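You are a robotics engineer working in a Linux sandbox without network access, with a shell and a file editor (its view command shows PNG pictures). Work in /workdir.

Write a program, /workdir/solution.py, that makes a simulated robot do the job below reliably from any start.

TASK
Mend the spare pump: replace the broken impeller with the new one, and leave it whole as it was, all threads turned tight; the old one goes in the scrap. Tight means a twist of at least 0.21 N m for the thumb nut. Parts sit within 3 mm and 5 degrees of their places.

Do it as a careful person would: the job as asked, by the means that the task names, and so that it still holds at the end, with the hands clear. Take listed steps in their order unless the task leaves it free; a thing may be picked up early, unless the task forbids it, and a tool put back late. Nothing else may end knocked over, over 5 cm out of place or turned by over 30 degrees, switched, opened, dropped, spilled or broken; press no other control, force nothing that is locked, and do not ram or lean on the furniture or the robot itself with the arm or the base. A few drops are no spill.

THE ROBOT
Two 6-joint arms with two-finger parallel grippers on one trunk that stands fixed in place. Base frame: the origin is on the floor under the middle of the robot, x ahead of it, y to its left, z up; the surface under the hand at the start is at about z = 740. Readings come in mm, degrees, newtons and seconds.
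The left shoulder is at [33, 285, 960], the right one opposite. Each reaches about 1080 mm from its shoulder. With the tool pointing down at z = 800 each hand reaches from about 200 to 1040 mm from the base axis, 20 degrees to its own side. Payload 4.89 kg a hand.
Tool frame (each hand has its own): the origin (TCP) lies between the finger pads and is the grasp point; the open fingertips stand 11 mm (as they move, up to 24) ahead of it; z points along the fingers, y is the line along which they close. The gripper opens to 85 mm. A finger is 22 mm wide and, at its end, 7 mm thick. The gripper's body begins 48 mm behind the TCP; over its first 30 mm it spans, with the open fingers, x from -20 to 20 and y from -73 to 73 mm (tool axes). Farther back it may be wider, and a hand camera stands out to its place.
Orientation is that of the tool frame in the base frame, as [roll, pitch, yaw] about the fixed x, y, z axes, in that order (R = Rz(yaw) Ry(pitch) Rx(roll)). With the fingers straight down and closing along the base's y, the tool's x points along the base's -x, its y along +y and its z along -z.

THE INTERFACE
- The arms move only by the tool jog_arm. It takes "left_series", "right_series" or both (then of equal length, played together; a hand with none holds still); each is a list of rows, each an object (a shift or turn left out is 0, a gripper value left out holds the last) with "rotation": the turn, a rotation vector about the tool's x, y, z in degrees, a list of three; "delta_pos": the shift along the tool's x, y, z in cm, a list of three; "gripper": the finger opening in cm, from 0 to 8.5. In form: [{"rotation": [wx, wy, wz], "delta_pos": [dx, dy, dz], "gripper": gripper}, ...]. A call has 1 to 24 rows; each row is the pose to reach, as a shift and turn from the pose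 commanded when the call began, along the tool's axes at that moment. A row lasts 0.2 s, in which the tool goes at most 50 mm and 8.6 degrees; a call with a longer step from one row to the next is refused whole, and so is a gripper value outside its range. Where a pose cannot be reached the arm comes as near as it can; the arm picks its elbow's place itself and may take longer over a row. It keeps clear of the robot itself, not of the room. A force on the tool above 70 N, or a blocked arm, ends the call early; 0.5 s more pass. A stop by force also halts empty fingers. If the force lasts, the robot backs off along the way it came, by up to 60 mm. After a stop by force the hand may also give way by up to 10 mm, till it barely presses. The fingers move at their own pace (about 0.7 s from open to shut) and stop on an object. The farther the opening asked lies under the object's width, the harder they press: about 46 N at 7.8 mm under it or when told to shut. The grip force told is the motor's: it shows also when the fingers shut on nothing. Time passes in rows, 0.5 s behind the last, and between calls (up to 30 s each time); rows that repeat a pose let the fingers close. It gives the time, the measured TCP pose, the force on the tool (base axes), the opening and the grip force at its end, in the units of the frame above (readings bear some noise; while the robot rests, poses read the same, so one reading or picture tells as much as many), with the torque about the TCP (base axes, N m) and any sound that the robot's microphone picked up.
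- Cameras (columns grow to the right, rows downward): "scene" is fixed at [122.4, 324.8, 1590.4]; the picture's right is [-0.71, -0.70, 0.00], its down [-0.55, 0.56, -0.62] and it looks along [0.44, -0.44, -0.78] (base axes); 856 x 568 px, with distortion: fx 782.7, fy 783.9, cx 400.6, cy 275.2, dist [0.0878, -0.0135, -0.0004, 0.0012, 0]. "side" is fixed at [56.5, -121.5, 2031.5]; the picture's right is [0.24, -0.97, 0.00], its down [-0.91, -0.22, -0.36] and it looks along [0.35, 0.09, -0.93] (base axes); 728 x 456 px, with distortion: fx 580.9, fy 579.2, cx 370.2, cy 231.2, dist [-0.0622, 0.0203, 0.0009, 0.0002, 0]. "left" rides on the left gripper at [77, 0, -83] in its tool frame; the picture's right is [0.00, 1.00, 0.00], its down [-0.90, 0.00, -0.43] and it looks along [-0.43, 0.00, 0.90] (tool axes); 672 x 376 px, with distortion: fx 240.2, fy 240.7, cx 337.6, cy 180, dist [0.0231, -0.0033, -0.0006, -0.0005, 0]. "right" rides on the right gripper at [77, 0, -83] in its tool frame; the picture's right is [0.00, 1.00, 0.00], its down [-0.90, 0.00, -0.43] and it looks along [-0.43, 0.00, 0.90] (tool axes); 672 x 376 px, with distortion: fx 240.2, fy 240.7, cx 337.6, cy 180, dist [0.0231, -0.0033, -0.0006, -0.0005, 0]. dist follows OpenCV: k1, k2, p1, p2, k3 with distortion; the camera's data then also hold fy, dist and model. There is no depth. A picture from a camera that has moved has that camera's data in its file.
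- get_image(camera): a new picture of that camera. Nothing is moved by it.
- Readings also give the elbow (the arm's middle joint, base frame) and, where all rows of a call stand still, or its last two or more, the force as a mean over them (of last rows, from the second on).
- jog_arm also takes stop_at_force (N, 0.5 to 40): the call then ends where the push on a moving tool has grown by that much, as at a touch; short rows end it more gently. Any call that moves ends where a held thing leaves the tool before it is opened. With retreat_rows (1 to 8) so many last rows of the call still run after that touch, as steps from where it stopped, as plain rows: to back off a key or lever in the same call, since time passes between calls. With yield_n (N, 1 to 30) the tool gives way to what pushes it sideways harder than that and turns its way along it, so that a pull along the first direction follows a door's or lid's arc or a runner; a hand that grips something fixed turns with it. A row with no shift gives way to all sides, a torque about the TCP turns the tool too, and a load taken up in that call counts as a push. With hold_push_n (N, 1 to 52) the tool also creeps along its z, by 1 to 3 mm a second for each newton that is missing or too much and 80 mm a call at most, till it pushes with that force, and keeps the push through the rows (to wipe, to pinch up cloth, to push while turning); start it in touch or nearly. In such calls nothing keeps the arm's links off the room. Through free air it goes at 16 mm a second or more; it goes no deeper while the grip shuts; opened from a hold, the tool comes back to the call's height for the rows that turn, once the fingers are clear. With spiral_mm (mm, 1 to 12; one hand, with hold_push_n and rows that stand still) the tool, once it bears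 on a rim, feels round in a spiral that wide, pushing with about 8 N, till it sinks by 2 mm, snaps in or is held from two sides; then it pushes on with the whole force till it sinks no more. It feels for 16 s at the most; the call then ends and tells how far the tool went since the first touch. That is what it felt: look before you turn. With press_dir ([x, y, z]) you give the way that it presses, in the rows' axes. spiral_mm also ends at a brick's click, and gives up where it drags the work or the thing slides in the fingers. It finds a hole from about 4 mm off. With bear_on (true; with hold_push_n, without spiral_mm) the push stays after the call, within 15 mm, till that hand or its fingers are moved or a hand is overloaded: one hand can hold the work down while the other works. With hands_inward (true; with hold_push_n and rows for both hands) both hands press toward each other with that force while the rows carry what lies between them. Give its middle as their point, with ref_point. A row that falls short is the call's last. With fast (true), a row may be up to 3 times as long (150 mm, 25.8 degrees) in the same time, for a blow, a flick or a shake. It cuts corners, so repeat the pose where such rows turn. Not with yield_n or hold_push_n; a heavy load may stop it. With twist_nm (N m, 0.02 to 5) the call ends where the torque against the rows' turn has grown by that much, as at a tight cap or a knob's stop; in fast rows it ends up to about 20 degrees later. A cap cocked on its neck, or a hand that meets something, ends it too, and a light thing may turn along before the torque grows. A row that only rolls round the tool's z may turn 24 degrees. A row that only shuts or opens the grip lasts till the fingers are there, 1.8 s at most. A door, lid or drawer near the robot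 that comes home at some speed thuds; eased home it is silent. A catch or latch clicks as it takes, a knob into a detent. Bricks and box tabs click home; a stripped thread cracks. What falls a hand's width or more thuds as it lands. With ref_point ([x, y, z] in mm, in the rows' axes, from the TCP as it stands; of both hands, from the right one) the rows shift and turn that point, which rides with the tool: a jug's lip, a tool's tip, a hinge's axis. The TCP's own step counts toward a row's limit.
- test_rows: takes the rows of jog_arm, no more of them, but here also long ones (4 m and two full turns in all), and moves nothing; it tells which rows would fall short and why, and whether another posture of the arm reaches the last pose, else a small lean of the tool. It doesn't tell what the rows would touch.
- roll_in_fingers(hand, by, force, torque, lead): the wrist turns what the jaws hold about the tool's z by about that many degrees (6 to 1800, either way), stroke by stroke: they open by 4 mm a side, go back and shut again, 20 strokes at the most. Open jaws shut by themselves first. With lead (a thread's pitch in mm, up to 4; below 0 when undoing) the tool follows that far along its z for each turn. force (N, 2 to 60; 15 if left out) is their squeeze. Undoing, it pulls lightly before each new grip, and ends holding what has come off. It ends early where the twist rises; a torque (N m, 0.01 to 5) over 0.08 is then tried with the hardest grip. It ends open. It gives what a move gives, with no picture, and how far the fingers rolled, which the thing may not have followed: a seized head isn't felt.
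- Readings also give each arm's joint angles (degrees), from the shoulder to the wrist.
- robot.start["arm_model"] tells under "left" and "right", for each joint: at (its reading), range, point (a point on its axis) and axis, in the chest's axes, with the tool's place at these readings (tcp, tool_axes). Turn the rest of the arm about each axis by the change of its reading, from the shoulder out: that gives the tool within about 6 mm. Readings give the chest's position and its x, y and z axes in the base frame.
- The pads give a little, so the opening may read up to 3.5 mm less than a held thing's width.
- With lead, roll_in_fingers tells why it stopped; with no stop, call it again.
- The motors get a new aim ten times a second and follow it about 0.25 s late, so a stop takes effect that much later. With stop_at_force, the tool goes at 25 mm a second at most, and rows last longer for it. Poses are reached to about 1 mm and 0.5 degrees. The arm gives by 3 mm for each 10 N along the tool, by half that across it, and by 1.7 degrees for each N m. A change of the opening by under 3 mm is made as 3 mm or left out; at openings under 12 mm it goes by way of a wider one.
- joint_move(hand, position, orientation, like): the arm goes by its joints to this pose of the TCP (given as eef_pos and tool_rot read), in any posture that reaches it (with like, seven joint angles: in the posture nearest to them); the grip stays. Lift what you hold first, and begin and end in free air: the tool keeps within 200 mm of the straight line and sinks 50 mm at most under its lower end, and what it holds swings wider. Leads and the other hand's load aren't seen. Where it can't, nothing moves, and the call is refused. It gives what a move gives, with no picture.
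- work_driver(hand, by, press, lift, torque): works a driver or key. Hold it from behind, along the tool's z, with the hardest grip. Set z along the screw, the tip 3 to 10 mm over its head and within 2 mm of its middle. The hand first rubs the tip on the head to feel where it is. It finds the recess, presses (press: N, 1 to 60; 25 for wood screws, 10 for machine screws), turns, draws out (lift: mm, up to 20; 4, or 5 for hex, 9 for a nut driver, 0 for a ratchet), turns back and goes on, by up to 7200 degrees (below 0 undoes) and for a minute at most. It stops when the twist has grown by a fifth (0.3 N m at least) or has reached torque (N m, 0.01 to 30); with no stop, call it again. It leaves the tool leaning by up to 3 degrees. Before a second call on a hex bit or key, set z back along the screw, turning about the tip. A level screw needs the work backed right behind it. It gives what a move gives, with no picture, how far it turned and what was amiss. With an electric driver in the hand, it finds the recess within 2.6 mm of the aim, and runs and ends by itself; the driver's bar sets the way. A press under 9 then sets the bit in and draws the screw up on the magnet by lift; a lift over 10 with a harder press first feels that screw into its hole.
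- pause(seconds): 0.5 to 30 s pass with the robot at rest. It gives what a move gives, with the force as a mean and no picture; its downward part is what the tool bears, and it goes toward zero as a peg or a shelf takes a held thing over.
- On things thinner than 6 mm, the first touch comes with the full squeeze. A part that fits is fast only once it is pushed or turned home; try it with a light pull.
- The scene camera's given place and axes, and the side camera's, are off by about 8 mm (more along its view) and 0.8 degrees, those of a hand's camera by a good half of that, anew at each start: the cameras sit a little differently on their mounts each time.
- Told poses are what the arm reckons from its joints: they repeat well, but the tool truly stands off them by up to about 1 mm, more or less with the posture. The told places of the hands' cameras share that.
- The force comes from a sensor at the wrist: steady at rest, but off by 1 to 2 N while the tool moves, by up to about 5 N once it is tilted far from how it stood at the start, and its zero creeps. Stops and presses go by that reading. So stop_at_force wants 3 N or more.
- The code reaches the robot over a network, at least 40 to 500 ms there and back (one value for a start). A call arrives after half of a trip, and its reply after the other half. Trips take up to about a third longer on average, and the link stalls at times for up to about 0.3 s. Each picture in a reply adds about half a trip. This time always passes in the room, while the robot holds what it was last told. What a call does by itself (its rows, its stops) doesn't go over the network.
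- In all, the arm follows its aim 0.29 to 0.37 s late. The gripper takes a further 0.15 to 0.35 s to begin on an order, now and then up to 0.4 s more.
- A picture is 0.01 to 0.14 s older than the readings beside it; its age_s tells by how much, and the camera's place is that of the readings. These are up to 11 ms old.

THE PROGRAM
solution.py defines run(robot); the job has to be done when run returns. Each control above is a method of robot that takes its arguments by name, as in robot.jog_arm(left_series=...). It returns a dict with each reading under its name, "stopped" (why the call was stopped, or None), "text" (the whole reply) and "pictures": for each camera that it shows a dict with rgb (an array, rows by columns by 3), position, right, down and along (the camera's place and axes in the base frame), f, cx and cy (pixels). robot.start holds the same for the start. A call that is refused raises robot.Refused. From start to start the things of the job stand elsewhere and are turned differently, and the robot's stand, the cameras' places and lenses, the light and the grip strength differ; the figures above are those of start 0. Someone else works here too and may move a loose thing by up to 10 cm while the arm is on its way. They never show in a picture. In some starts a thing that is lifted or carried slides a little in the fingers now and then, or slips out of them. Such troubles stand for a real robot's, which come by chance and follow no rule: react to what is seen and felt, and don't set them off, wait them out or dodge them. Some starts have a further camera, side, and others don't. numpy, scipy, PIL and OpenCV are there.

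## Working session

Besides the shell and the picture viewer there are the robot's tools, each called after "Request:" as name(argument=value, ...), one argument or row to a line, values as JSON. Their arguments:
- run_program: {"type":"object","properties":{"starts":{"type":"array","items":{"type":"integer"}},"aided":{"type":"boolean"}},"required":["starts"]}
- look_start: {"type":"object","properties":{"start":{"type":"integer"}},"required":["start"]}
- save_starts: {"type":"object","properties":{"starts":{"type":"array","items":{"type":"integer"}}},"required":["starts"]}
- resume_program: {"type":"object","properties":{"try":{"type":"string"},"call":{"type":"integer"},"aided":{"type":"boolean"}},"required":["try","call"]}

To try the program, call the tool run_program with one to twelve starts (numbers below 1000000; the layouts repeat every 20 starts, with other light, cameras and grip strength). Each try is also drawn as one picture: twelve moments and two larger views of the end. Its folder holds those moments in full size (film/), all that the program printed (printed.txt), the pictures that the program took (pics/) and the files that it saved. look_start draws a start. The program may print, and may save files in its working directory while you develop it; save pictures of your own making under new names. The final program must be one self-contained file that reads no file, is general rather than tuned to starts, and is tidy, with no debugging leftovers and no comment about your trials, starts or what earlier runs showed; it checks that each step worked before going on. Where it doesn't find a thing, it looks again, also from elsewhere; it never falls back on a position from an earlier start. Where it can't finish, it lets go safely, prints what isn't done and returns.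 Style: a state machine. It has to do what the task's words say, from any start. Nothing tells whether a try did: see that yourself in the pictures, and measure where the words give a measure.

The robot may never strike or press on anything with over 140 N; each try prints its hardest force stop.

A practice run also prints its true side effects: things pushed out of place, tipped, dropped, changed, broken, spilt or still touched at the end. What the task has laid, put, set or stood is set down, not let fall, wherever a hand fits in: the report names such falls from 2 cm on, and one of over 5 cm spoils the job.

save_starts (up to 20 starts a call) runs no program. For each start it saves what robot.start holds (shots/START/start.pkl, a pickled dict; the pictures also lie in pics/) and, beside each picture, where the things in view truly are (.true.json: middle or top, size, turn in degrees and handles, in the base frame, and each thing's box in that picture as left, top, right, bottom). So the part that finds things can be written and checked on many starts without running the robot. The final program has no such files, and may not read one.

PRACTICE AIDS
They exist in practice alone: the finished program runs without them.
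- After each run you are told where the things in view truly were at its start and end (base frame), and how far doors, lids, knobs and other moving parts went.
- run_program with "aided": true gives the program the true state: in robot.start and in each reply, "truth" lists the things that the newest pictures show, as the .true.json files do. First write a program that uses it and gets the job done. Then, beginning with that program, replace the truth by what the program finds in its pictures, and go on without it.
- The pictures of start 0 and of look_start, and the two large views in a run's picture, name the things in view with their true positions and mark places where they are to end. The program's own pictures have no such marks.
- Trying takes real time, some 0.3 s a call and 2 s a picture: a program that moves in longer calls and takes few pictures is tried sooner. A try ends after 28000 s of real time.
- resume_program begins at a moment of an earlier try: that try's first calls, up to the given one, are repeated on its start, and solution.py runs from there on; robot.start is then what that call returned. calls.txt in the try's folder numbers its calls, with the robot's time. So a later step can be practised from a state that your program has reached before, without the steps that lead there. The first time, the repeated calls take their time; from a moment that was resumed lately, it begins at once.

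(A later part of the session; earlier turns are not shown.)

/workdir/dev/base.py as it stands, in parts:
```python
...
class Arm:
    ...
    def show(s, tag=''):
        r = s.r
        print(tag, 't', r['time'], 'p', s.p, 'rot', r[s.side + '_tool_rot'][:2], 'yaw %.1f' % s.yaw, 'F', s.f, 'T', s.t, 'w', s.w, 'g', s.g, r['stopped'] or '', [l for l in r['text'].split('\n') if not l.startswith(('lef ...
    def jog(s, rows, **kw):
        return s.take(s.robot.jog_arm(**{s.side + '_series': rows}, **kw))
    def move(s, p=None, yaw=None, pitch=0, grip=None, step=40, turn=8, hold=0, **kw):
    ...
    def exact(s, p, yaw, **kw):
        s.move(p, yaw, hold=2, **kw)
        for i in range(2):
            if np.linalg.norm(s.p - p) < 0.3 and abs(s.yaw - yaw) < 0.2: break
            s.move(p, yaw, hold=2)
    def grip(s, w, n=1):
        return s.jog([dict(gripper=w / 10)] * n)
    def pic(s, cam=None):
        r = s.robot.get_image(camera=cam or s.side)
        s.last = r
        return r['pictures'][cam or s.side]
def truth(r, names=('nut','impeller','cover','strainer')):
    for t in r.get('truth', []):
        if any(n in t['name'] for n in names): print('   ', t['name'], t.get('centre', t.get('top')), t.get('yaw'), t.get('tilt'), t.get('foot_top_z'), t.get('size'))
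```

View /workdir/v/a.png

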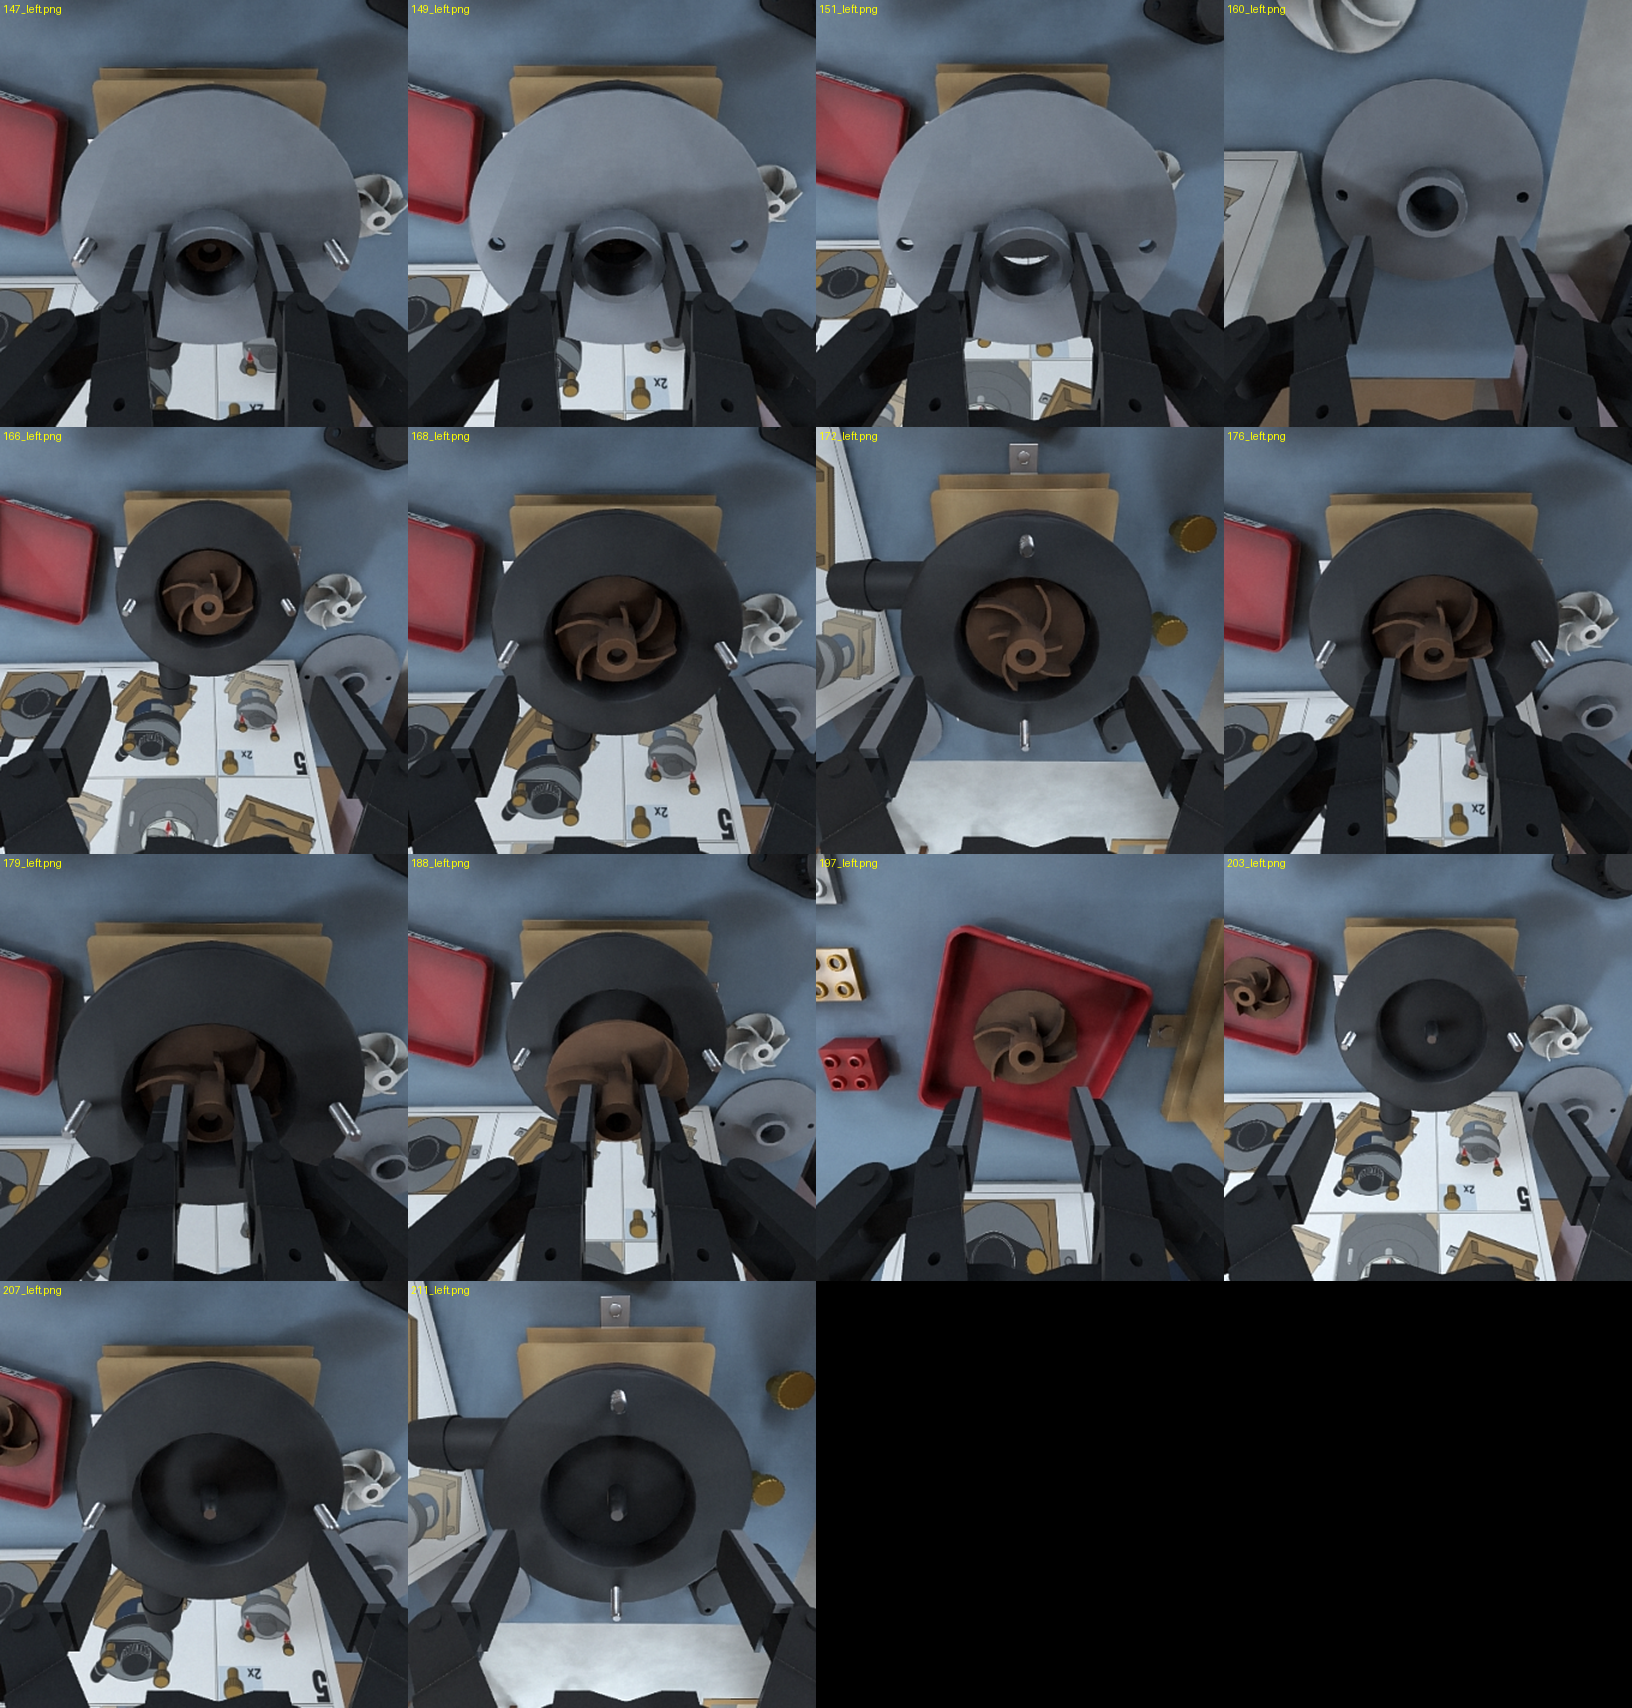

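```bash
cd /workdir; cat > dev/e7.py <<'EOF'
def tr(L, name):
    L.pic(); 
    for t in L.last['truth']:
        if name in t['name'] and np.linalg.norm(np.array(t['centre']) - L.p) < 80: print('     rel', t['name'], np.round(np.array(t['centre']) - L.p, 1), t['centre'], t['yaw'], t['tilt'])
def take(L, xy, z, w, yaw=0):
    L.move([L.p[0], L.p[1], max(L.p[2], 980)], L.yaw)
    L.move([xy[0], xy[1], 980], yaw, grip=w)
    L.exact([xy[0], xy[1], z + 25], yaw)
    L.move([xy[0], xy[1], z], yaw, step=4, stop_at_force=4); L.show('at')
    L.grip(0); L.show('gripped')
    L.move([xy[0], xy[1], z + 20], yaw, step=7)
    L.move([xy[0], xy[1], 970], yaw)
def run(robot):
    L = Arm(robot, 'left'); L.show()
    take(L, [575, 165], 778, 32); tr(L, 'new imp')
    L.move([520, 10, 970], 0); L.exact([520, 10, 930], 0); tr(L, 'new imp')
    L.move([520, 10, 900], 0, step=2, stop_at_force=3); L.show('touch')
    for k in range(4):
        L.move([520, 10, L.p[2] - 6], 0, step=1.5, stop_at_force=25, hold=2); L.show('push')
    tr(L, 'new imp')
    L.grip(32); L.move(L.p + [0, 0, 25], step=8); tr(L, 'new imp')
    take(L, [690, 207], 770, 55, -1); tr(L, 'cover')
    L.move([520, 10, 970], 0); L.exact([520, 10, 936], 0); tr(L, 'cover')
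    L.move([520, 10, 905], 0, step=2, stop_at_force=4); L.show('touch'); tr(L, 'cover')
    L.grip(55); L.move(L.p + [0, 0, 25], step=8); tr(L, 'cover')
    take(L, [400, 191], 771, 70, 0); tr(L, 'strainer')
    L.move([520, 10, 970], 0); L.exact([520, 10, 938], 0); tr(L, 'strainer')
    L.move([520, 10, 910], 0, step=2, stop_at_force=4); L.show('touch'); tr(L, 'strainer')
    L.grip(70); L.move(L.p + [0, 0, 25], step=8); tr(L, 'strainer')
    take(L, [380, 60.6], 784, 42, 0); tr(L, 'nut')
    L.move([520, 66, 970], 110); L.exact([520, 66.3, 950], 110); tr(L, 'nut')
    L.move([520, 66.3, 935], 110, step=1, stop_at_force=3); L.show('touch'); tr(L, 'nut')
    L.move(L.p - [0, 0, 1], 110)
    for k in range(11):
        rows = [dict(gripper=2.0)] + [dict(rotation=[0, 0, 23 * i]) for i in range(1, 12)]
        L.jog(rows + [rows[-1]], twist_nm=0.12); L.show('turned'); tr(L, 'nut')
        if L.r['stopped']: break
        rows = [dict(gripper=3.8)] + [dict(rotation=[0, 0, -23 * i]) for i in range(1, 12)] + [dict(rotation=[0, 0, -253], delta_pos=[0, 0, 0.07])]
        L.jog(rows)
    L.grip(0)
    for k in range(8):
        L.jog([dict(rotation=[0, 0, 2])] * 3); L.show('more'); truth(L.r, ('nut',))
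        if abs(L.t[2]) > 0.33: break
    L.grip(40); L.move(L.p + [0, 0, 25], step=8); tr(L, 'nut')
EOF
cat dev/base.py dev/e7.py > solution.py
```

```text
(no output)
```

Request:
resume_program(
  try="007_start0",
  call=184,
  aided=true,
)

```text
start 0: the program ran to its end; ended at 790 s after 123 calls; force stops 0; side effects: none; picture: runs/008_start0/film.png
truly, at the start (base frame, mm): new impeller middle [575.0, 165.0, 754.0], turned 178.0 degrees; pump cover middle [520.0, 10.0, 890.0], turned -90.0 degrees; intake strainer middle [520.0, 10.0, 897.0], turned -90.0 degrees; thumb nut middle [520.0, 66.0, 907.0], turned -90.0 degrees; thumb nut middle [520.0, -46.0, 907.0], turned -90.0 degrees; scrap top [525.0, -182.0, 744.0], turned -107.0 degrees; scrap tray middle [525.0, -182.0, 752.0], turned -107.0 degrees; red two-by-two brick middle [541.0, -299.0, 752.0], turned 91.0 degrees; black round brick middle [536.0, -354.0, 752.0], turned 87.0 degrees; white two-by-two building plate middle [426.0, -303.0, 745.0], turned 91.0 degrees; yellow two-by-ten building plate middle [483.0, -367.0, 745.0], turned -88.0 degrees; black round brick middle [425.0, -361.0, 752.0], turned 85.0 degrees; leaflet middle [760.0, -80.0, 873.0], turned -89.0 degrees; green two-by-four brick middle [368.0, -318.0, 752.0], turned -89.0 degrees; black two-by-two brick middle [543.0, -405.0, 752.0], turned 92.0 degrees; blue two-by-two sloped brick middle [425.0, -419.0, 752.0], turned -89.0 degrees
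truly, at the end (base frame, mm): pump cover middle [521.0, 9.0, 891.0], turned -90.0 degrees; intake strainer middle [520.0, 10.0, 897.0], turned -90.0 degrees; thumb nut middle [520.0, 66.0, 907.0], turned -47.0 degrees; thumb nut middle [379.0, -30.0, 757.0], turned -85.0 degrees; broken impeller middle [524.0, -183.0, 758.0], turned -90.0 degrees; scrap top [525.0, -182.0, 744.0], turned -107.0 degrees; leaflet middle [760.0, -80.0, 873.0], turned -89.0 degrees; scrap tray middle [525.0, -182.0, 752.0], turned -107.0 degrees; black round brick middle [425.0, -361.0, 752.0], turned 85.0 degrees; blue two-by-two sloped brick middle [425.0, -419.0, 752.0], turned -89.0 degrees; yellow two-by-ten building plate middle [483.0, -367.0, 745.0], turned -88.0 degrees; black two-by-two brick middle [543.0, -405.0, 752.0], turned 92.0 degrees; orange round brick middle [358.0, -385.0, 752.0], turned 96.0 degrees; white two-by-three brick middle [367.0, -443.0, 752.0], turned -87.0 degrees; black round brick middle [536.0, -354.0, 752.0], turned 87.0 degrees; yellow two-by-two brick middle [545.0, -462.0, 752.0], turned -89.0 degrees
4 F [1.2 0.4 1.3] T [-0.07  0.02 -0.02] w 26.9 g 36.7 stopped in row 9 (left hand): the torque grew by the amount asked; the commanded pose is now the measured one 
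     rel thumb nut [ -0.2  -0.1 -27.3] [520.0, 66.0, 907.0] -32.0 0
more t 776.3 p [520.2  66.1 934.3] rot [-179.9, -0.1] yaw -18.9 F [ 3.3 -2.7  0.8] T [-0.06  0.09  0.04] w 26.9 g 37.2  
    thumb nut [520.0, 66.0, 907.0] -34.0 0 [890.0, 924.0] [28.0, 28.0, 34.0]
    thumb nut [379.0, -30.0, 757.0] -85.0 0 [740.0, 774.0] [28.0, 28.0, 34.0]
more t 777.7 p [520.2  66.1 934.3] rot [-179.9, -0.1] yaw -21.0 F [-0.3 -1.   1.2] T [ 0.21 -0.14 -0.04] w 26.9 g 38.0  
    thumb nut [520.0, 66.0, 907.0] -36.0 0 [890.0, 924.0] [28.0, 28.0, 34.0]
    thumb nut [379.0, -30.0, 757.0] -85.0 0 [740.0, 774.0] [28.0, 28.0, 34.0]
more t 779.1 p [520.2  66.1 934.3] rot [-180.0, 0.0] yaw -23.1 F [ 1.9 -2.7  0.9] T [ 0.2  -0.17 -0.02] w 26.9 g 37.7  
    thumb nut [520.0, 66.0, 907.0] -38.0 0 [890.0, 924.0] [28.0, 28.0, 34.0]
    thumb nut [379.0, -30.0, 757.0] -85.0 0 [740.0, 774.0] [28.0, 28.0, 34.0]
more t 780.5 p [520.2  66.1 934.3] rot [-180.0, -0.2] yaw -24.9 F [ 1.8 -3.5  0.7] T [-0.03 -0.14  0.03] w 26.9 g 37.3  
    thumb nut [520.0, 66.0, 907.0] -40.0 0 [890.0, 924.0] [28.0, 28.0, 34.0]
    thumb nut [379.0, -30.0, 757.0] -85.0 0 [740.0, 774.0] [28.0, 28.0, 34.0]
more t 782.0 p [520.2  66.1 934.3] rot [180.0, -0.1] yaw -27.0 F [ 2.3 -3.5  1.2] T [ 0.13 -0.13  0.04] w 26.9 g 37.6  
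    thumb nut [520.0, 66.0, 907.0] -42.0 0 [890.0, 924.0] [28.0, 28.0, 34.0]
    thumb nut [379.0, -30.0, 757.0] -85.0 0 [740.0, 774.0] [28.0, 28.0, 34.0]
more t 783.4 p [520.1  66.1 934.3] rot [180.0, -0.1] yaw -28.9 F [ 2.6 -3.4  0.4] T [ 0.14 -0.11  0.09] w 27.3 g 37.7  
    thumb nut [520.0, 66.0, 907.0] -44.0 0 [890.0, 924.0] [28.0, 28.0, 34.0]
    thumb nut [379.0, -30.0, 757.0] -85.0 0 [740.0, 774.0] [28.0, 28.0, 34.0]
more t 784.8 p [520.1  66.1 934.3] rot [-180.0, 0.0] yaw -30.7 F [0.9 0.5 0.7] T [-0.02  0.12  0.24] w 27.3 g 37.3  
    thumb nut [520.0, 66.0, 907.0] -45.0 0 [890.0, 924.0] [28.0, 28.0, 34.0]
    thumb nut [379.0, -30.0, 757.0] -85.0 0 [740.0, 774.0] [28.0, 28.0, 34.0]
more t 786.3 p [520.1  66.1 934.3] rot [180.0, 0.0] yaw -32.8 F [ 0.  -0.3  0.8] T [ 0.22 -0.14  0.19] w 27.3 g 37.1  
    thumb nut [520.0, 66.0, 907.0] -47.0 0 [890.0, 924.0] [28.0, 28.0, 34.0]
    thumb nut [379.0, -30.0, 757.0] -85.0 0 [740.0, 774.0] [28.0, 28.0, 34.0]
     rel thumb nut [  0.   -0.4 -52.8] [520.0, 66.0, 907.0] -47.0 0
```

```bash
cd /workdir; d=$(ls -d runs/* | tail -1); echo $d; cut -c1-150 $d/printed.txt | head -n -12; tail -1 $d/calls.txt
```

```text
runs/008_start0
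 t 560.1 p [519.5  11.8 912.3] rot [179.8, 0.0] yaw 89.9 F [ 0.2 -0.6  0.7] T [ 0.07  0.05 -0.01] w 84.7 g 0.2  ['taken']
at t 572.1 p [575.  164.9 778.4] rot [180.0, 0.4] yaw 0.2 F [-0.1 -0.5  1.3] T [0.08 0.   0.01] w 32.5 g 0.1  
gripped t 573.8 p [575.  164.9 778.4] rot [180.0, 0.4] yaw 0.2 F [-0.1 -0.5  1.3] T [0.05 0.01 0.01] w 20.6 g 46.1  
     rel new impeller [  0.2   0.3 -23.5] [575.0, 166.0, 946.0] 178.0 0
     rel new impeller [  0.2  -0.5 -24.3] [520.0, 9.0, 906.0] 177.0 0
touch t 586.3 p [520.1   9.9 918.3] rot [-179.9, -0.1] yaw -0.3 F [-0.1 -0.5 -1.1] T [ 0.07  0.01 -0.01] w 20.6 g 45.9 stopped in row 8 (left hand): t
push t 588.6 p [520.3  10.  916.3] rot [-179.9, -0.1] yaw 0.3 F [-1.5  1.3  7.2] T [ 0.05  0.16 -0.02] w 20.6 g 45.6  
push t 590.8 p [520.    9.8 910. ] rot [-179.9, 0.0] yaw 0.3 F [-1.   0.5  6.8] T [0.11 0.09 0.  ] w 20.6 g 46.2  
push t 593.0 p [519.9   9.9 903.7] rot [179.9, -0.1] yaw -0.3 F [-0.6  0.1  6. ] T [ 0.04 -0.02 -0.01] w 20.6 g 46.0  
push t 595.3 p [519.9   9.8 900.3] rot [-180.0, 0.2] yaw 0.1 F [-2.1  1.2 12. ] T [-0.01 -0.02 -0.1 ] w 20.6 g 46.0  
     rel new impeller [  0.1   0.2 -24.3] [520.0, 10.0, 876.0] 178.0 0
     rel new impeller [  0.2   0.  -43. ] [520.0, 10.0, 877.0] 178.0 0
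at t 610.4 p [689.6 207.3 769.8] rot [179.7, -0.1] yaw -0.9 F [0.3 0.  0.6] T [-0.01  0.05 -0.01] w 54.9 g 0.1  
gripped t 612.6 p [689.5 207.3 770. ] rot [179.7, -0.1] yaw -0.9 F [0.2 0.  0.6] T [0.02 0.04 0.01] w 39.9 g 45.2  
     rel pump cover [  0.7  -0.5 -19.4] [691.0, 206.0, 951.0] -91.0 0
     rel pump cover [ -0.1  -0.3 -19. ] [520.0, 10.0, 917.0] -89.0 0
touch t 627.2 p [520.2   9.6 910. ] rot [179.8, -0.1] yaw 0.1 F [ 0.3 -0.3  1.4] T [ 0.01  0.16 -0.02] w 39.9 g 45.8 stopped in row 16 (left hand): th
     rel pump cover [  0.8   0.4 -19. ] [521.0, 10.0, 891.0] -90.0 0
     rel pump cover [  0.8  -0.9 -44.1] [521.0, 9.0, 891.0] -90.0 0
at t 641.7 p [400.4 191.1 770.7] rot [-180.0, -0.5] yaw 0.1 F [-0.5 -0.5  1.3] T [ 0.06 -0.06 -0.01] w 70.0 g 0.0  
gripped t 643.9 p [400.5 191.1 770.9] rot [-180.0, -0.5] yaw -0.1 F [ 0.2 -0.3  1.4] T [ 0.03  0.03 -0.02] w 56.0 g 44.6  
     rel intake strainer [  0.4  -0.2 -19.2] [399.0, 191.0, 951.0] -90.0 1
     rel intake strainer [ -0.3  -0.5 -18.6] [520.0, 9.0, 920.0] -90.0 1
touch t 659.6 p [520.1   9.8 916. ] rot [180.0, 0.2] yaw -0.1 F [ 0.3 -0.8  0.7] T [0.11 0.07 0.  ] w 56.0 g 44.9 stopped in row 14 (left hand): the f
     rel intake strainer [ -0.1   0.2 -19. ] [520.0, 10.0, 897.0] -90.0 0
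     rel intake strainer [ -0.2  -0.1 -44. ] [520.0, 10.0, 897.0] -90.0 0
at t 674.1 p [380.4  60.2 784.1] rot [179.9, -0.1] yaw 0.1 F [-0.2  0.   0.9] T [ 0.   -0.02  0.  ] w 42.0 g 0.0  
gripped t 675.5 p [380.4  60.2 784. ] rot [179.9, -0.2] yaw 0.1 F [-0.4  0.1  1.4] T [-0.05 -0.04  0.01] w 28.0 g 46.1  
     rel thumb nut [ -0.8  -0.4 -27.4] [379.0, 60.0, 943.0] 88.0 0
     rel thumb nut [  0.1  -1.2 -26.5] [521.0, 65.0, 923.0] -161.0 1
touch t 690.6 p [520.2  65.6 941.9] rot [-179.6, 0.3] yaw 110.1 F [-0.5 -0.2 -0.2] T [ 0.03 -0.07  0.  ] w 28.0 g 45.9 stopped in row 11 (left hand): 
     rel thumb nut [ -0.2  -0.6 -26.9] [520.0, 65.0, 915.0] -161.0 3
turned t 695.4 p [520.   66.1 941.2] rot [179.8, 0.1] yaw -143.1 F [-0.1  0.3 -0.4] T [ 0.12  0.05 -0.01] w 28.0 g 46.0  
     rel thumb nut [  1.   -0.1 -27.2] [521.0, 66.0, 914.0] -54.0 2
turned t 704.1 p [520.7  66.5 939.9] rot [-179.9, 0.0] yaw -143.3 F [0.  2.3 0.8] T [0.31 0.12 0.  ] w 27.3 g 35.8  
     rel thumb nut [ -0.7  -0.5 -27.9] [520.0, 66.0, 912.0] 53.0 0
turned t 713.0 p [520.2  66.3 939.6] rot [-179.9, 0.0] yaw -143.6 F [0.3 3.5 0.9] T [0.25 0.28 0.03] w 28.0 g 36.6  
     rel thumb nut [ -0.2  -0.3 -27.6] [520.0, 66.0, 912.0] 159.0 0
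turned t 722.6 p [520.3  66.5 938.4] rot [179.9, 0.2] yaw -142.9 F [ 1.1 -0.9 -1.9] T [ 0.17  0.15 -0.01] w 27.3 g 35.5  
     rel thumb nut [ -0.3  -0.5 -27.4] [520.0, 66.0, 911.0] -95.0 0
turned t 732.4 p [520.7  66.5 937.8] rot [180.0, 0.1] yaw -143.3 F [2.4 1.1 0.6] T [0.19 0.06 0.01] w 27.6 g 36.3  
     rel thumb nut [ -0.7  -0.5 -27.8] [520.0, 66.0, 910.0] 12.0 0
turned t 740.5 p [520.8  66.8 937.2] rot [180.0, 0.1] yaw -143.2 F [2.3 1.1 0.6] T [0.22 0.09 0.02] w 27.6 g 35.3  
     rel thumb nut [ -0.8  -0.8 -28.2] [520.0, 66.0, 909.0] 119.0 0
turned t 748.5 p [520.7  66.5 936.9] rot [180.0, 0.2] yaw -143.3 F [1.9 1.5 0.9] T [0.21 0.11 0.  ] w 27.6 g 35.0  
     rel thumb nut [ -0.7  -0.5 -27.9] [520.0, 66.0, 909.0] -134.0 0
turned t 758.1 p [520.5  66.5 935.7] rot [180.0, 0.2] yaw -143.4 F [2.5 0.8 0.5] T [0.26 0.09 0.01] w 28.0 g 36.5  
     rel thumb nut [ -0.5  -0.5 -27.7] [520.0, 66.0, 908.0] -27.0 0
turned t 766.0 p [520.6  66.5 935.3] rot [180.0, 0.4] yaw -143.2 F [ 0.5 -0.3  0.9] T [ 0.15  0.15 -0.02] w 27.3 g 35.3  
     rel thumb nut [ -0.6  -0.5 -28.3] [520.0, 66.0, 907.0] 80.0 0
turned t 773.3 p [520.2  66.1 934.3] rot [-179.9, -0.1] yaw -17.4 F [1.2 0.4 1.3] T [-0.07  0.02 -0.02] w 26.9 g 36.7 stopped in row 9 (left hand): th
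     rel thumb nut [ -0.2  -0.1 -27.3] [520.0, 66.0, 907.0] -32.0 0
more t 776.3 p [520.2  66.1 934.3] rot [-179.9, -0.1] yaw -18.9 F [ 3.3 -2.7  0.8] T [-0.06  0.09  0.04] w 26.9 g 37.2  
    thumb nut [520.0, 66.0, 907.0] -34.0 0 [890.0, 924.0] [28.0, 28.0, 34.0]
    thumb nut [379.0, -30.0, 757.0] -85.0 0 [740.0, 774.0] [28.0, 28.0, 34.0]
more t 777.7 p [520.2  66.1 934.3] rot [-179.9, -0.1] yaw -21.0 F [-0.3 -1.   1.2] T [ 0.21 -0.14 -0.04] w 26.9 g 38.0  
    thumb nut [520.0, 66.0, 907.0] -36.0 0 [890.0, 924.0] [28.0, 28.0, 34.0]
    thumb nut [379.0, -30.0, 757.0] -85.0 0 [740.0, 774.0] [28.0, 28.0, 34.0]
more t 779.1 p [520.2  66.1 934.3] rot [-180.0, 0.0] yaw -23.1 F [ 1.9 -2.7  0.9] T [ 0.2  -0.17 -0.02] w 26.9 g 37.7  
    thumb nut [520.0, 66.0, 907.0] -38.0 0 [890.0, 924.0] [28.0, 28.0, 34.0]
    thumb nut [379.0, -30.0, 757.0] -85.0 0 [740.0, 774.0] [28.0, 28.0, 34.0]
more t 780.5 p [520.2  66.1 934.3] rot [-180.0, -0.2] yaw -24.9 F [ 1.8 -3.5  0.7] T [-0.03 -0.14  0.03] w 26.9 g 37.3  
    thumb nut [520.0, 66.0, 907.0] -40.0 0 [890.0, 924.0] [28.0, 28.0, 34.0]
    thumb nut [379.0, -30.0, 757.0] -85.0 0 [740.0, 774.0] [28.0, 28.0, 34.0]
more t 782.0 p [520.2  66.1 934.3] rot [180.0, -0.1] yaw -27.0 F [ 2.3 -3.5  1.2] T [ 0.13 -0.13  0.04] w 26.9 g 37.6  
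307 789.7 s get_image
```

```bash
cd /workdir; cat > dev/e8.py <<'EOF'
def run(robot):
    L = Arm(robot, 'left'); Rr = Arm(robot, 'right')
    T = {t['name']: t for t in robot.start['truth']}
    c = np.array(T['pump cover']['centre'])
    Rr.move([450, -450, 1100])
    for sy, sign, N, st in ((56, -1, 10, 3), (-56, 1, 22, 4)):
        n = c + [0, sy, 0]
        L.move([n[0], n[1], 980], 0, grip=42)
        L.exact([n[0], n[1], 933], 0, step=15)
        L.grip(0); L.jog([{}] * 3); L.show('gripped')
        out = []
        for k in range(N):
            r = L.jog([dict(rotation=[0, 0, sign * st])] * 4)
            y = [t['yaw'] for t in r['truth'] if 'nut' in t['name'] and abs(t['centre'][1] - n[1]) < 9]
            out.append('%.0f/%s:%.2f%s' % (L.yaw, y[0] if y else None, L.t[2], '!' + str(r.get('heard')) if 'heard' in r['text'] else ''))
        print(' '.join(out))
        L.grip(42); L.move(L.p + [0, 0, 50])
EOF
cat dev/base.py dev/e8.py > solution.py
```

```text
(no output)
```

Request:
run_program(
  starts=[1,2,3,4],
  aided=true,
)

```text
start 1: the program ran to its end; ended at 75 s after 47 calls; force stops 0; side effects: none; picture: runs/009_start1/film.png
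truly, at the start (base frame, mm): new impeller middle [551.0, 175.0, 754.0], turned -36.0 degrees; pump cover middle [420.0, 10.0, 890.0], turned -90.0 degrees; intake strainer middle [420.0, 10.0, 897.0], turned -90.0 degrees; thumb nut middle [420.0, 66.0, 907.0], turned -90.0 degrees; thumb nut middle [420.0, -46.0, 907.0], turned -90.0 degrees; scrap top [462.0, -186.0, 744.0], turned -94.0 degrees; leaflet middle [657.0, -170.0, 873.0], turned -88.0 degrees; red two-by-two brick middle [441.0, -299.0, 752.0], turned 91.0 degrees; black round brick middle [437.0, -354.0, 752.0], turned 87.0 degrees; black two-by-two brick middle [443.0, -405.0, 752.0], turned 92.0 degrees; scrap tray middle [462.0, -186.0, 752.0], turned -94.0 degrees; leaflet middle [886.0, -295.0, 873.0], turned 90.0 degrees; yellow two-by-two brick middle [445.0, -461.0, 752.0], turned -89.0 degrees; yellow two-by-ten building plate middle [384.0, -367.0, 745.0], turned -88.0 degrees; black round brick middle [325.0, -361.0, 752.0], turned 85.0 degrees; white two-by-two building plate middle [326.0, -303.0, 745.0], turned 91.0 degrees
truly, at the end (base frame, mm): new impeller middle [551.0, 175.0, 754.0], turned -36.0 degrees; pump cover middle [420.0, 10.0, 890.0], turned -90.0 degrees; intake strainer middle [420.0, 10.0, 897.0], turned -90.0 degrees; thumb nut middle [420.0, 66.0, 907.0], turned -60.0 degrees; thumb nut middle [420.0, -46.0, 907.0], turned -126.0 degrees; scrap top [462.0, -186.0, 744.0], turned -94.0 degrees; scrap tray middle [462.0, -186.0, 752.0], turned -94.0 degrees; leaflet middle [657.0, -170.0, 873.0], turned -88.0 degrees; red two-by-two brick middle [441.0, -299.0, 752.0], turned 91.0 degrees; yellow two-by-two brick middle [445.0, -461.0, 752.0], turned -89.0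 degrees; black two-by-two brick middle [443.0, -405.0, 752.0], turned 92.0 degrees; black round brick middle [437.0, -354.0, 752.0], turned 87.0 degrees; white two-by-two building plate middle [326.0, -303.0, 745.0], turned 91.0 degrees; yellow two-by-ten building plate middle [384.0, -367.0, 745.0], turned -88.0 degrees; blue two-by-two sloped brick middle [325.0, -419.0, 752.0], turned -89.0 degrees; black round brick middle [325.0, -361.0, 752.0], turned 85.0 degrees
gripped t 11.8 p [420.1  66.2 933.5] rot [179.9, -0.1] yaw -0.0 F [-1.3  0.8  2. ] T [-0.21  0.1   0.09] w 28.0 g 47.0  
3/-87.0:0.04 6/-84.0:0.02 9/-81.0:0.03 12/-78.0:-0.01 15/-75.0:0.01 18/-72.0:0.01 21/-69.0:-0.02 24/-66.0:-0.03 27/-63.0:-0.02 30/-60.0:-0.01
gripped t 37.3 p [420.  -45.8 932.8] rot [-179.9, 0.0] yaw -0.1 F [ 0.3 -1.1  0.3] T [-0.04 -0.04 -0.03] w 28.0 g 47.1  
-4/-94.0:0.07 -8/-98.0:0.17 -12/-101.0:0.00 -16/-105.0:0.19 -20/-108.0:0.22 -24/-109.0:0.12 -28/-109.0:0.08 -32/-109.0:0.16 -36/-110.0:0.19 -40/-113.0:0.22 -43/-116.0:0.31 -47/-119.0:0.31 -51/-122.0:0.41 -56/-123.0:0.30 -59/-124.0:0.41 -63/-124.0:0.18 -68/-124.0:0.14 -72/-124.0:0.06 -76/-124.0:-0.08 -80/-124.0:0.28 -84/-125.0:0.30 -87/-126.0:0.38

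start 2: the program ran to its end; ended at 91 s after 49 calls; force stops 0; side effects: none; picture: runs/009_start2/film.png
truly, at the start (base frame, mm): new impeller middle [311.0, 188.0, 754.0], turned 123.0 degrees; pump cover middle [420.0, 10.0, 890.0], turned -90.0 degrees; intake strainer middle [420.0, 10.0, 897.0], turned -90.0 degrees; thumb nut middle [420.0, 66.0, 907.0], turned -90.0 degrees; thumb nut middle [420.0, -46.0, 907.0], turned -90.0 degrees; scrap top [484.0, -190.0, 744.0], turned -92.0 degrees; leaflet middle [666.0, -135.0, 873.0], turned -89.0 degrees; scrap tray middle [484.0, -190.0, 752.0], turned -92.0 degrees; red two-by-two brick middle [441.0, -299.0, 752.0], turned 91.0 degrees; black round brick middle [436.0, -354.0, 752.0], turned 87.0 degrees; black two-by-two brick middle [443.0, -405.0, 752.0], turned 92.0 degrees; yellow two-by-ten building plate middle [383.0, -367.0, 745.0], turned -88.0 degrees; white two-by-two building plate middle [326.0, -303.0, 745.0], turned 91.0 degrees; black round brick middle [325.0, -361.0, 752.0], turned 85.0 degrees; yellow two-by-two brick middle [445.0, -462.0, 752.0], turned -89.0 degrees; green two-by-four brick middle [268.0, -318.0, 752.0], turned -89.0 degrees
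truly, at the end (base frame, mm): new impeller middle [311.0, 188.0, 754.0], turned 123.0 degrees; pump cover middle [420.0, 10.0, 890.0], turned -90.0 degrees; intake strainer middle [420.0, 10.0, 897.0], turned -90.0 degrees; thumb nut middle [420.0, 66.0, 907.0], turned -60.0 degrees; thumb nut middle [420.0, -46.0, 907.0], turned -127.0 degrees; scrap top [484.0, -190.0, 744.0], turned -92.0 degrees; scrap tray middle [484.0, -190.0, 752.0], turned -92.0 degrees; leaflet middle [666.0, -135.0, 873.0], turned -89.0 degrees; red two-by-two brick middle [441.0, -299.0, 752.0], turned 91.0 degrees; yellow two-by-two brick middle [445.0, -462.0, 752.0], turned -89.0 degrees; black two-by-two brick middle [443.0, -405.0, 752.0], turned 92.0 degrees; black round brick middle [436.0, -354.0, 752.0], turned 87.0 degrees; white two-by-two building plate middle [326.0, -303.0, 745.0], turned 91.0 degrees; yellow two-by-ten building plate middle [383.0, -367.0, 745.0], turned -88.0 degrees; blue two-by-two sloped brick middle [325.0, -419.0, 752.0], turned -89.0 degrees; black round brick middle [325.0, -361.0, 752.0], turned 85.0 degrees
gripped t 13.3 p [419.7  66.2 932.9] rot [179.6, 0.1] yaw -0.3 F [0.4 2.4 0.1] T [ 0.13 -0.18 -0.09] w 28.1 g 45.3  
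3/-87.0:-0.03 6/-84.0:-0.03 9/-81.0:-0.02 12/-78.0:-0.01 14/-75.0:-0.03 17/-72.0:-0.03 20/-69.0:0.01 24/-66.0:0.00 27/-63.0:-0.02 30/-60.0:-0.02
gripped t 45.7 p [420.3 -45.4 933.4] rot [-179.9, -0.3] yaw -0.1 F [-0.2  3.2 -0.3] T [-0.11 -0.07  0.02] w 28.1 g 44.2  
-4/-94.0:0.06 -8/-97.0:0.08 -12/-101.0:0.08 -16/-105.0:0.15 -20/-108.0:0.14 -24/-109.0:0.14 -28/-109.0:0.13 -32/-109.0:-0.04 -36/-110.0:0.10 -40/-113.0:0.24 -44/-116.0:0.24 -47/-119.0:0.20 -51/-122.0:0.39 -55/-124.0:0.41 -60/-124.0:0.29 -64/-125.0:0.19 -68/-125.0:0.25 -72/-125.0:0.10 -76/-125.0:-0.10 -80/-125.0:0.26 -83/-126.0:0.35 -88/-127.0:0.24

start 3: the program ran to its end; ended at 83 s after 47 calls; force stops 0; side effects: none; picture: runs/009_start3/film.png
truly, at the start (base frame, mm): new impeller middle [483.0, 197.0, 754.0], turned 68.0 degrees; pump cover middle [420.0, 10.0, 890.0], turned -90.0 degrees; intake strainer middle [420.0, 10.0, 897.0], turned -90.0 degrees; thumb nut middle [420.0, 66.0, 907.0], turned -90.0 degrees; thumb nut middle [420.0, -46.0, 907.0], turned -90.0 degrees; scrap top [380.0, -199.0, 744.0], turned -86.0 degrees; leaflet middle [658.0, -209.0, 873.0], turned -88.0 degrees; red two-by-two brick middle [441.0, -299.0, 752.0], turned 91.0 degrees; scrap tray middle [380.0, -199.0, 752.0], turned -86.0 degrees
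truly, at the end (base frame, mm): new impeller middle [483.0, 197.0, 754.0], turned 68.0 degrees; pump cover middle [420.0, 10.0, 890.0], turned -90.0 degrees; intake strainer middle [420.0, 10.0, 897.0], turned -90.0 degrees; thumb nut middle [420.0, 66.0, 907.0], turned -60.0 degrees; thumb nut middle [420.0, -46.0, 907.0], turned -127.0 degrees; scrap top [380.0, -199.0, 744.0], turned -86.0 degrees; scrap tray middle [380.0, -199.0, 752.0], turned -86.0 degrees; leaflet middle [658.0, -209.0, 873.0], turned -88.0 degrees; red two-by-two brick middle [441.0, -299.0, 752.0], turned 91.0 degrees; yellow two-by-two brick middle [445.0, -462.0, 752.0], turned -89.0 degrees; black two-by-two brick middle [443.0, -405.0, 752.0], turned 92.0 degrees; black round brick middle [436.0, -354.0, 752.0], turned 87.0 degrees; white two-by-two building plate middle [326.0, -303.0, 745.0], turned 91.0 degrees; yellow two-by-ten building plate middle [383.0, -367.0, 745.0], turned -88.0 degrees; blue two-by-two sloped brick middle [325.0, -419.0, 752.0], turned -89.0 degrees; black round brick middle [325.0, -361.0, 752.0], turned 85.0 degrees
gripped t 10.7 p [420.1  65.9 933.2] rot [-179.8, -0.1] yaw 0.0 F [ 0.3 -0.4  1.8] T [-0.09  0.12  0.11] w 28.0 g 40.3  
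3/-87.0:-0.06 6/-84.0:0.01 9/-81.0:-0.02 12/-78.0:-0.01 15/-75.0:0.00 18/-72.0:-0.01 21/-69.0:-0.02 24/-66.0:-0.02 27/-63.0:-0.01 30/-60.0:-0.03
gripped t 41.3 p [420.  -46.2 933.7] rot [-179.9, 0.0] yaw -0.2 F [ 0.1 -3.1  0.3] T [-0.06 -0.12 -0.04] w 28.0 g 40.1  
-4/-94.0:-0.02 -8/-98.0:0.17 -12/-101.0:0.20 -16/-105.0:0.04 -20/-108.0:0.13 -24/-109.0:0.16 -28/-110.0:0.12 -32/-110.0:0.11 -36/-111.0:0.07 -40/-113.0:0.10 -44/-116.0:0.25 -48/-119.0:0.31 -51/-122.0:0.39 -56/-123.0:0.39 -60/-124.0:0.21 -64/-124.0:0.25 -68/-124.0:0.24 -72/-124.0:0.21 -76/-124.0:0.07 -80/-125.0:0.16 -84/-125.0:0.39 -88/-127.0:0.40

start 4: the program ran to its end; ended at 94 s after 47 calls; force stops 0; side effects: none; picture: runs/009_start4/film.png
truly, at the start (base frame, mm): new impeller middle [468.0, 265.0, 754.0], turned -158.0 degrees; pump cover middle [470.0, 60.0, 890.0], turned -90.0 degrees; intake strainer middle [470.0, 60.0, 897.0], turned -90.0 degrees; thumb nut middle [470.0, 116.0, 907.0], turned -90.0 degrees; thumb nut middle [470.0, 4.0, 907.0], turned -90.0 degrees; scrap top [465.0, -135.0, 744.0], turned -80.0 degrees; leaflet middle [712.0, -15.0, 873.0], turned -87.0 degrees; red two-by-two brick middle [491.0, -249.0, 752.0], turned 91.0 degrees
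truly, at the end (base frame, mm): new impeller middle [468.0, 265.0, 754.0], turned -158.0 degrees; pump cover middle [470.0, 60.0, 890.0], turned -90.0 degrees; intake strainer middle [470.0, 60.0, 897.0], turned -90.0 degrees; thumb nut middle [470.0, 116.0, 907.0], turned -60.0 degrees; thumb nut middle [470.0, 4.0, 907.0], turned -127.0 degrees; scrap top [465.0, -135.0, 744.0], turned -80.0 degrees; scrap tray middle [465.0, -135.0, 752.0], turned -80.0 degrees; leaflet middle [712.0, -15.0, 873.0], turned -87.0 degrees; red two-by-two brick middle [491.0, -249.0, 752.0], turned 91.0 degrees; yellow two-by-two brick middle [495.0, -412.0, 752.0], turned -89.0 degrees; white two-by-two building plate middle [376.0, -253.0, 745.0], turned 91.0 degrees; black two-by-two brick middle [493.0, -355.0, 752.0], turned 92.0 degrees; blue two-by-two sloped brick middle [375.0, -369.0, 752.0], turned -89.0 degrees; white two-by-three brick middle [317.0, -393.0, 752.0], turned -87.0 degrees; yellow two-by-ten building plate middle [433.0, -317.0, 745.0], turned -88.0 degrees; black round brick middle [486.0, -304.0, 752.0], turned 87.0 degrees
gripped t 10.9 p [469.8 115.8 932.9] rot [-179.9, 0.0] yaw 0.0 F [ 0.7 -2.9  1.3] T [ 0.27 -0.12 -0.08] w 28.2 g 46.3  
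3/-87.0:-0.06 6/-84.0:-0.03 9/-81.0:-0.03 12/-78.0:-0.05 15/-75.0:0.03 18/-72.0:0.03 21/-69.0:0.01 24/-66.0:-0.01 27/-63.0:-0.02 30/-60.0:-0.02
gripped t 45.3 p [470.1   3.9 932.9] rot [179.9, -0.1] yaw 0.2 F [-0.4  1.6  2.4] T [0.   0.1  0.08] w 28.2 g 45.5  
-4/-94.0:-0.05 -8/-98.0:0.04 -12/-102.0:0.07 -16/-105.0:0.24 -20/-109.0:0.19 -24/-109.0:0.03 -28/-110.0:0.11 -32/-110.0:0.07 -36/-111.0:0.16 -40/-113.0:0.32 -43/-116.0:0.31 -47/-119.0:0.25 -51/-122.0:0.39 -55/-124.0:0.33 -60/-125.0:0.33 -63/-125.0:0.23 -68/-125.0:0.15 -72/-125.0:0.05 -76/-125.0:-0.05 -80/-125.0:0.15 -83/-126.0:0.30 -87/-127.0:0.40
```

```bash
cd /workdir; for d in $(ls -d runs/* | tail -4); do echo $d; grep -v gripped $d/printed.txt; done
```

```text
runs/009_start1
3/-87.0:0.04 6/-84.0:0.02 9/-81.0:0.03 12/-78.0:-0.01 15/-75.0:0.01 18/-72.0:0.01 21/-69.0:-0.02 24/-66.0:-0.03 27/-63.0:-0.02 30/-60.0:-0.01
-4/-94.0:0.07 -8/-98.0:0.17 -12/-101.0:0.00 -16/-105.0:0.19 -20/-108.0:0.22 -24/-109.0:0.12 -28/-109.0:0.08 -32/-109.0:0.16 -36/-110.0:0.19 -40/-113.0:0.22 -43/-116.0:0.31 -47/-119.0:0.31 -51/-122.0:0.41 -56/-123.0:0.30 -59/-124.0:0.41 -63/-124.0:0.18 -68/-124.0:0.14 -72/-124.0:0.06 -76/-124.0:-0.08 -80/-124.0:0.28 -84/-125.0:0.30 -87/-126.0:0.38
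runs/009_start2
3/-87.0:-0.03 6/-84.0:-0.03 9/-81.0:-0.02 12/-78.0:-0.01 14/-75.0:-0.03 17/-72.0:-0.03 20/-69.0:0.01 24/-66.0:0.00 27/-63.0:-0.02 30/-60.0:-0.02
-4/-94.0:0.06 -8/-97.0:0.08 -12/-101.0:0.08 -16/-105.0:0.15 -20/-108.0:0.14 -24/-109.0:0.14 -28/-109.0:0.13 -32/-109.0:-0.04 -36/-110.0:0.10 -40/-113.0:0.24 -44/-116.0:0.24 -47/-119.0:0.20 -51/-122.0:0.39 -55/-124.0:0.41 -60/-124.0:0.29 -64/-125.0:0.19 -68/-125.0:0.25 -72/-125.0:0.10 -76/-125.0:-0.10 -80/-125.0:0.26 -83/-126.0:0.35 -88/-127.0:0.24
runs/009_start3
3/-87.0:-0.06 6/-84.0:0.01 9/-81.0:-0.02 12/-78.0:-0.01 15/-75.0:0.00 18/-72.0:-0.01 21/-69.0:-0.02 24/-66.0:-0.02 27/-63.0:-0.01 30/-60.0:-0.03
-4/-94.0:-0.02 -8/-98.0:0.17 -12/-101.0:0.20 -16/-105.0:0.04 -20/-108.0:0.13 -24/-109.0:0.16 -28/-110.0:0.12 -32/-110.0:0.11 -36/-111.0:0.07 -40/-113.0:0.10 -44/-116.0:0.25 -48/-119.0:0.31 -51/-122.0:0.39 -56/-123.0:0.39 -60/-124.0:0.21 -64/-124.0:0.25 -68/-124.0:0.24 -72/-124.0:0.21 -76/-124.0:0.07 -80/-125.0:0.16 -84/-125.0:0.39 -88/-127.0:0.40
runs/009_start4
3/-87.0:-0.06 6/-84.0:-0.03 9/-81.0:-0.03 12/-78.0:-0.05 15/-75.0:0.03 18/-72.0:0.03 21/-69.0:0.01 24/-66.0:-0.01 27/-63.0:-0.02 30/-60.0:-0.02
-4/-94.0:-0.05 -8/-98.0:0.04 -12/-102.0:0.07 -16/-105.0:0.24 -20/-109.0:0.19 -24/-109.0:0.03 -28/-110.0:0.11 -32/-110.0:0.07 -36/-111.0:0.16 -40/-113.0:0.32 -43/-116.0:0.31 -47/-119.0:0.25 -51/-122.0:0.39 -55/-124.0:0.33 -60/-125.0:0.33 -63/-125.0:0.23 -68/-125.0:0.15 -72/-125.0:0.05 -76/-125.0:-0.05 -80/-125.0:0.15 -83/-126.0:0.30 -87/-127.0:0.40
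```

```bash
cd /workdir; cat > dev/e9.py <<'EOF'
class Spy:
    def __init__(s, robot):
        s._r = robot; s.start = robot.start; s.Refused = robot.Refused; s.prev = {}; s.n = 0; s.rel = None; s.see(robot.start)
    def see(s, r):
        s.truth = {t['name']: t for t in r['truth']}
        p = np.array(r['left_eef_pos'])
        for t in r['truth']:
            if 'centre' not in t or 'brick' in t['name'] or 'plate' in t['name'] or 'nut' in t['name'] or 'leaf' in t['name']: continue
            c = np.array(t['centre']); k = t['name']
            if k == 'new impeller' and r['left_finger_force'] > 10 and r['left_grip_width'] > 5:
                rel = c - p
                if s.rel is None or np.abs(rel - s.rel[0]).max() > 1.5 or abs(t['tilt'] - s.rel[1]) > 1.5:
                    print(' #', s.n, r['time'], 'inhand', rel.round(1), t['tilt'], t['yaw'], 'w', r['left_grip_width'], 'tcp', p); s.rel = (rel, t['tilt'])
            elif k in s.prev and np.abs(c - s.prev[k]).max() > 2:
                print(' #', s.n, r['time'], 'MOVED', k, s.prev[k], '->', c, t['tilt'], t['yaw'], 'tcp', p)
            s.prev[k] = c
        if r['stopped'] and 'changed by' not in r['stopped']: print(' #', s.n, r['time'], r['stopped'], r.get('heard'), p)
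    def __getattr__(s, name):
        def f(**kw):
            r = getattr(s._r, name)(**kw); s.n += 1; s.see(r); return r
        return f
def run(robot):
    robot = Spy(robot)
    L = Arm(robot, 'left'); Rr = Arm(robot, 'right')
    c = np.array(robot.truth['pump cover']['centre'])
    imp = lambda: np.array(robot.prev['new impeller'])
    for k in range(3):
        for a in range(3):
            t = imp()
            L.move([t[0], t[1], 900], 0, grip=34); 
            if a == 0: L.pic()
            L.move([t[0], t[1], 805], 0, hold=1)
            if np.linalg.norm(imp() - t) < 2: break
        if robot.truth['new impeller']['tilt'] > 5 or t[2] < 740: print('tipped'); return
        L.move([t[0], t[1], 778], 0, step=8, hold=1); L.grip(0)
        path = [[t[0], t[1], 790], [t[0], t[1], 830], [t[0], t[1], 900], [t[0], t[1], 970], [c[0] - 140, c[1] + 170, 970], [c[0] - 140, c[1], 970], [c[0] - 140, c[1], 850], [c[0] - 140, c[1] + 170, 850], [c[0] - 100, c[1] + 170, 800]]
        for q in path:
            L.move(q, 0)
            if L.w < 5: break
        if L.w > 5:
            L.move(L.p - [0, 0, 25], 0, step=4, stop_at_force=3)
        L.grip(34); L.move([L.p[0], L.p[1], max(L.p[2], 850)], 0); robot.rel = None
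EOF
cat dev/base.py dev/e9.py > solution.py
```

```text
(no output)
```

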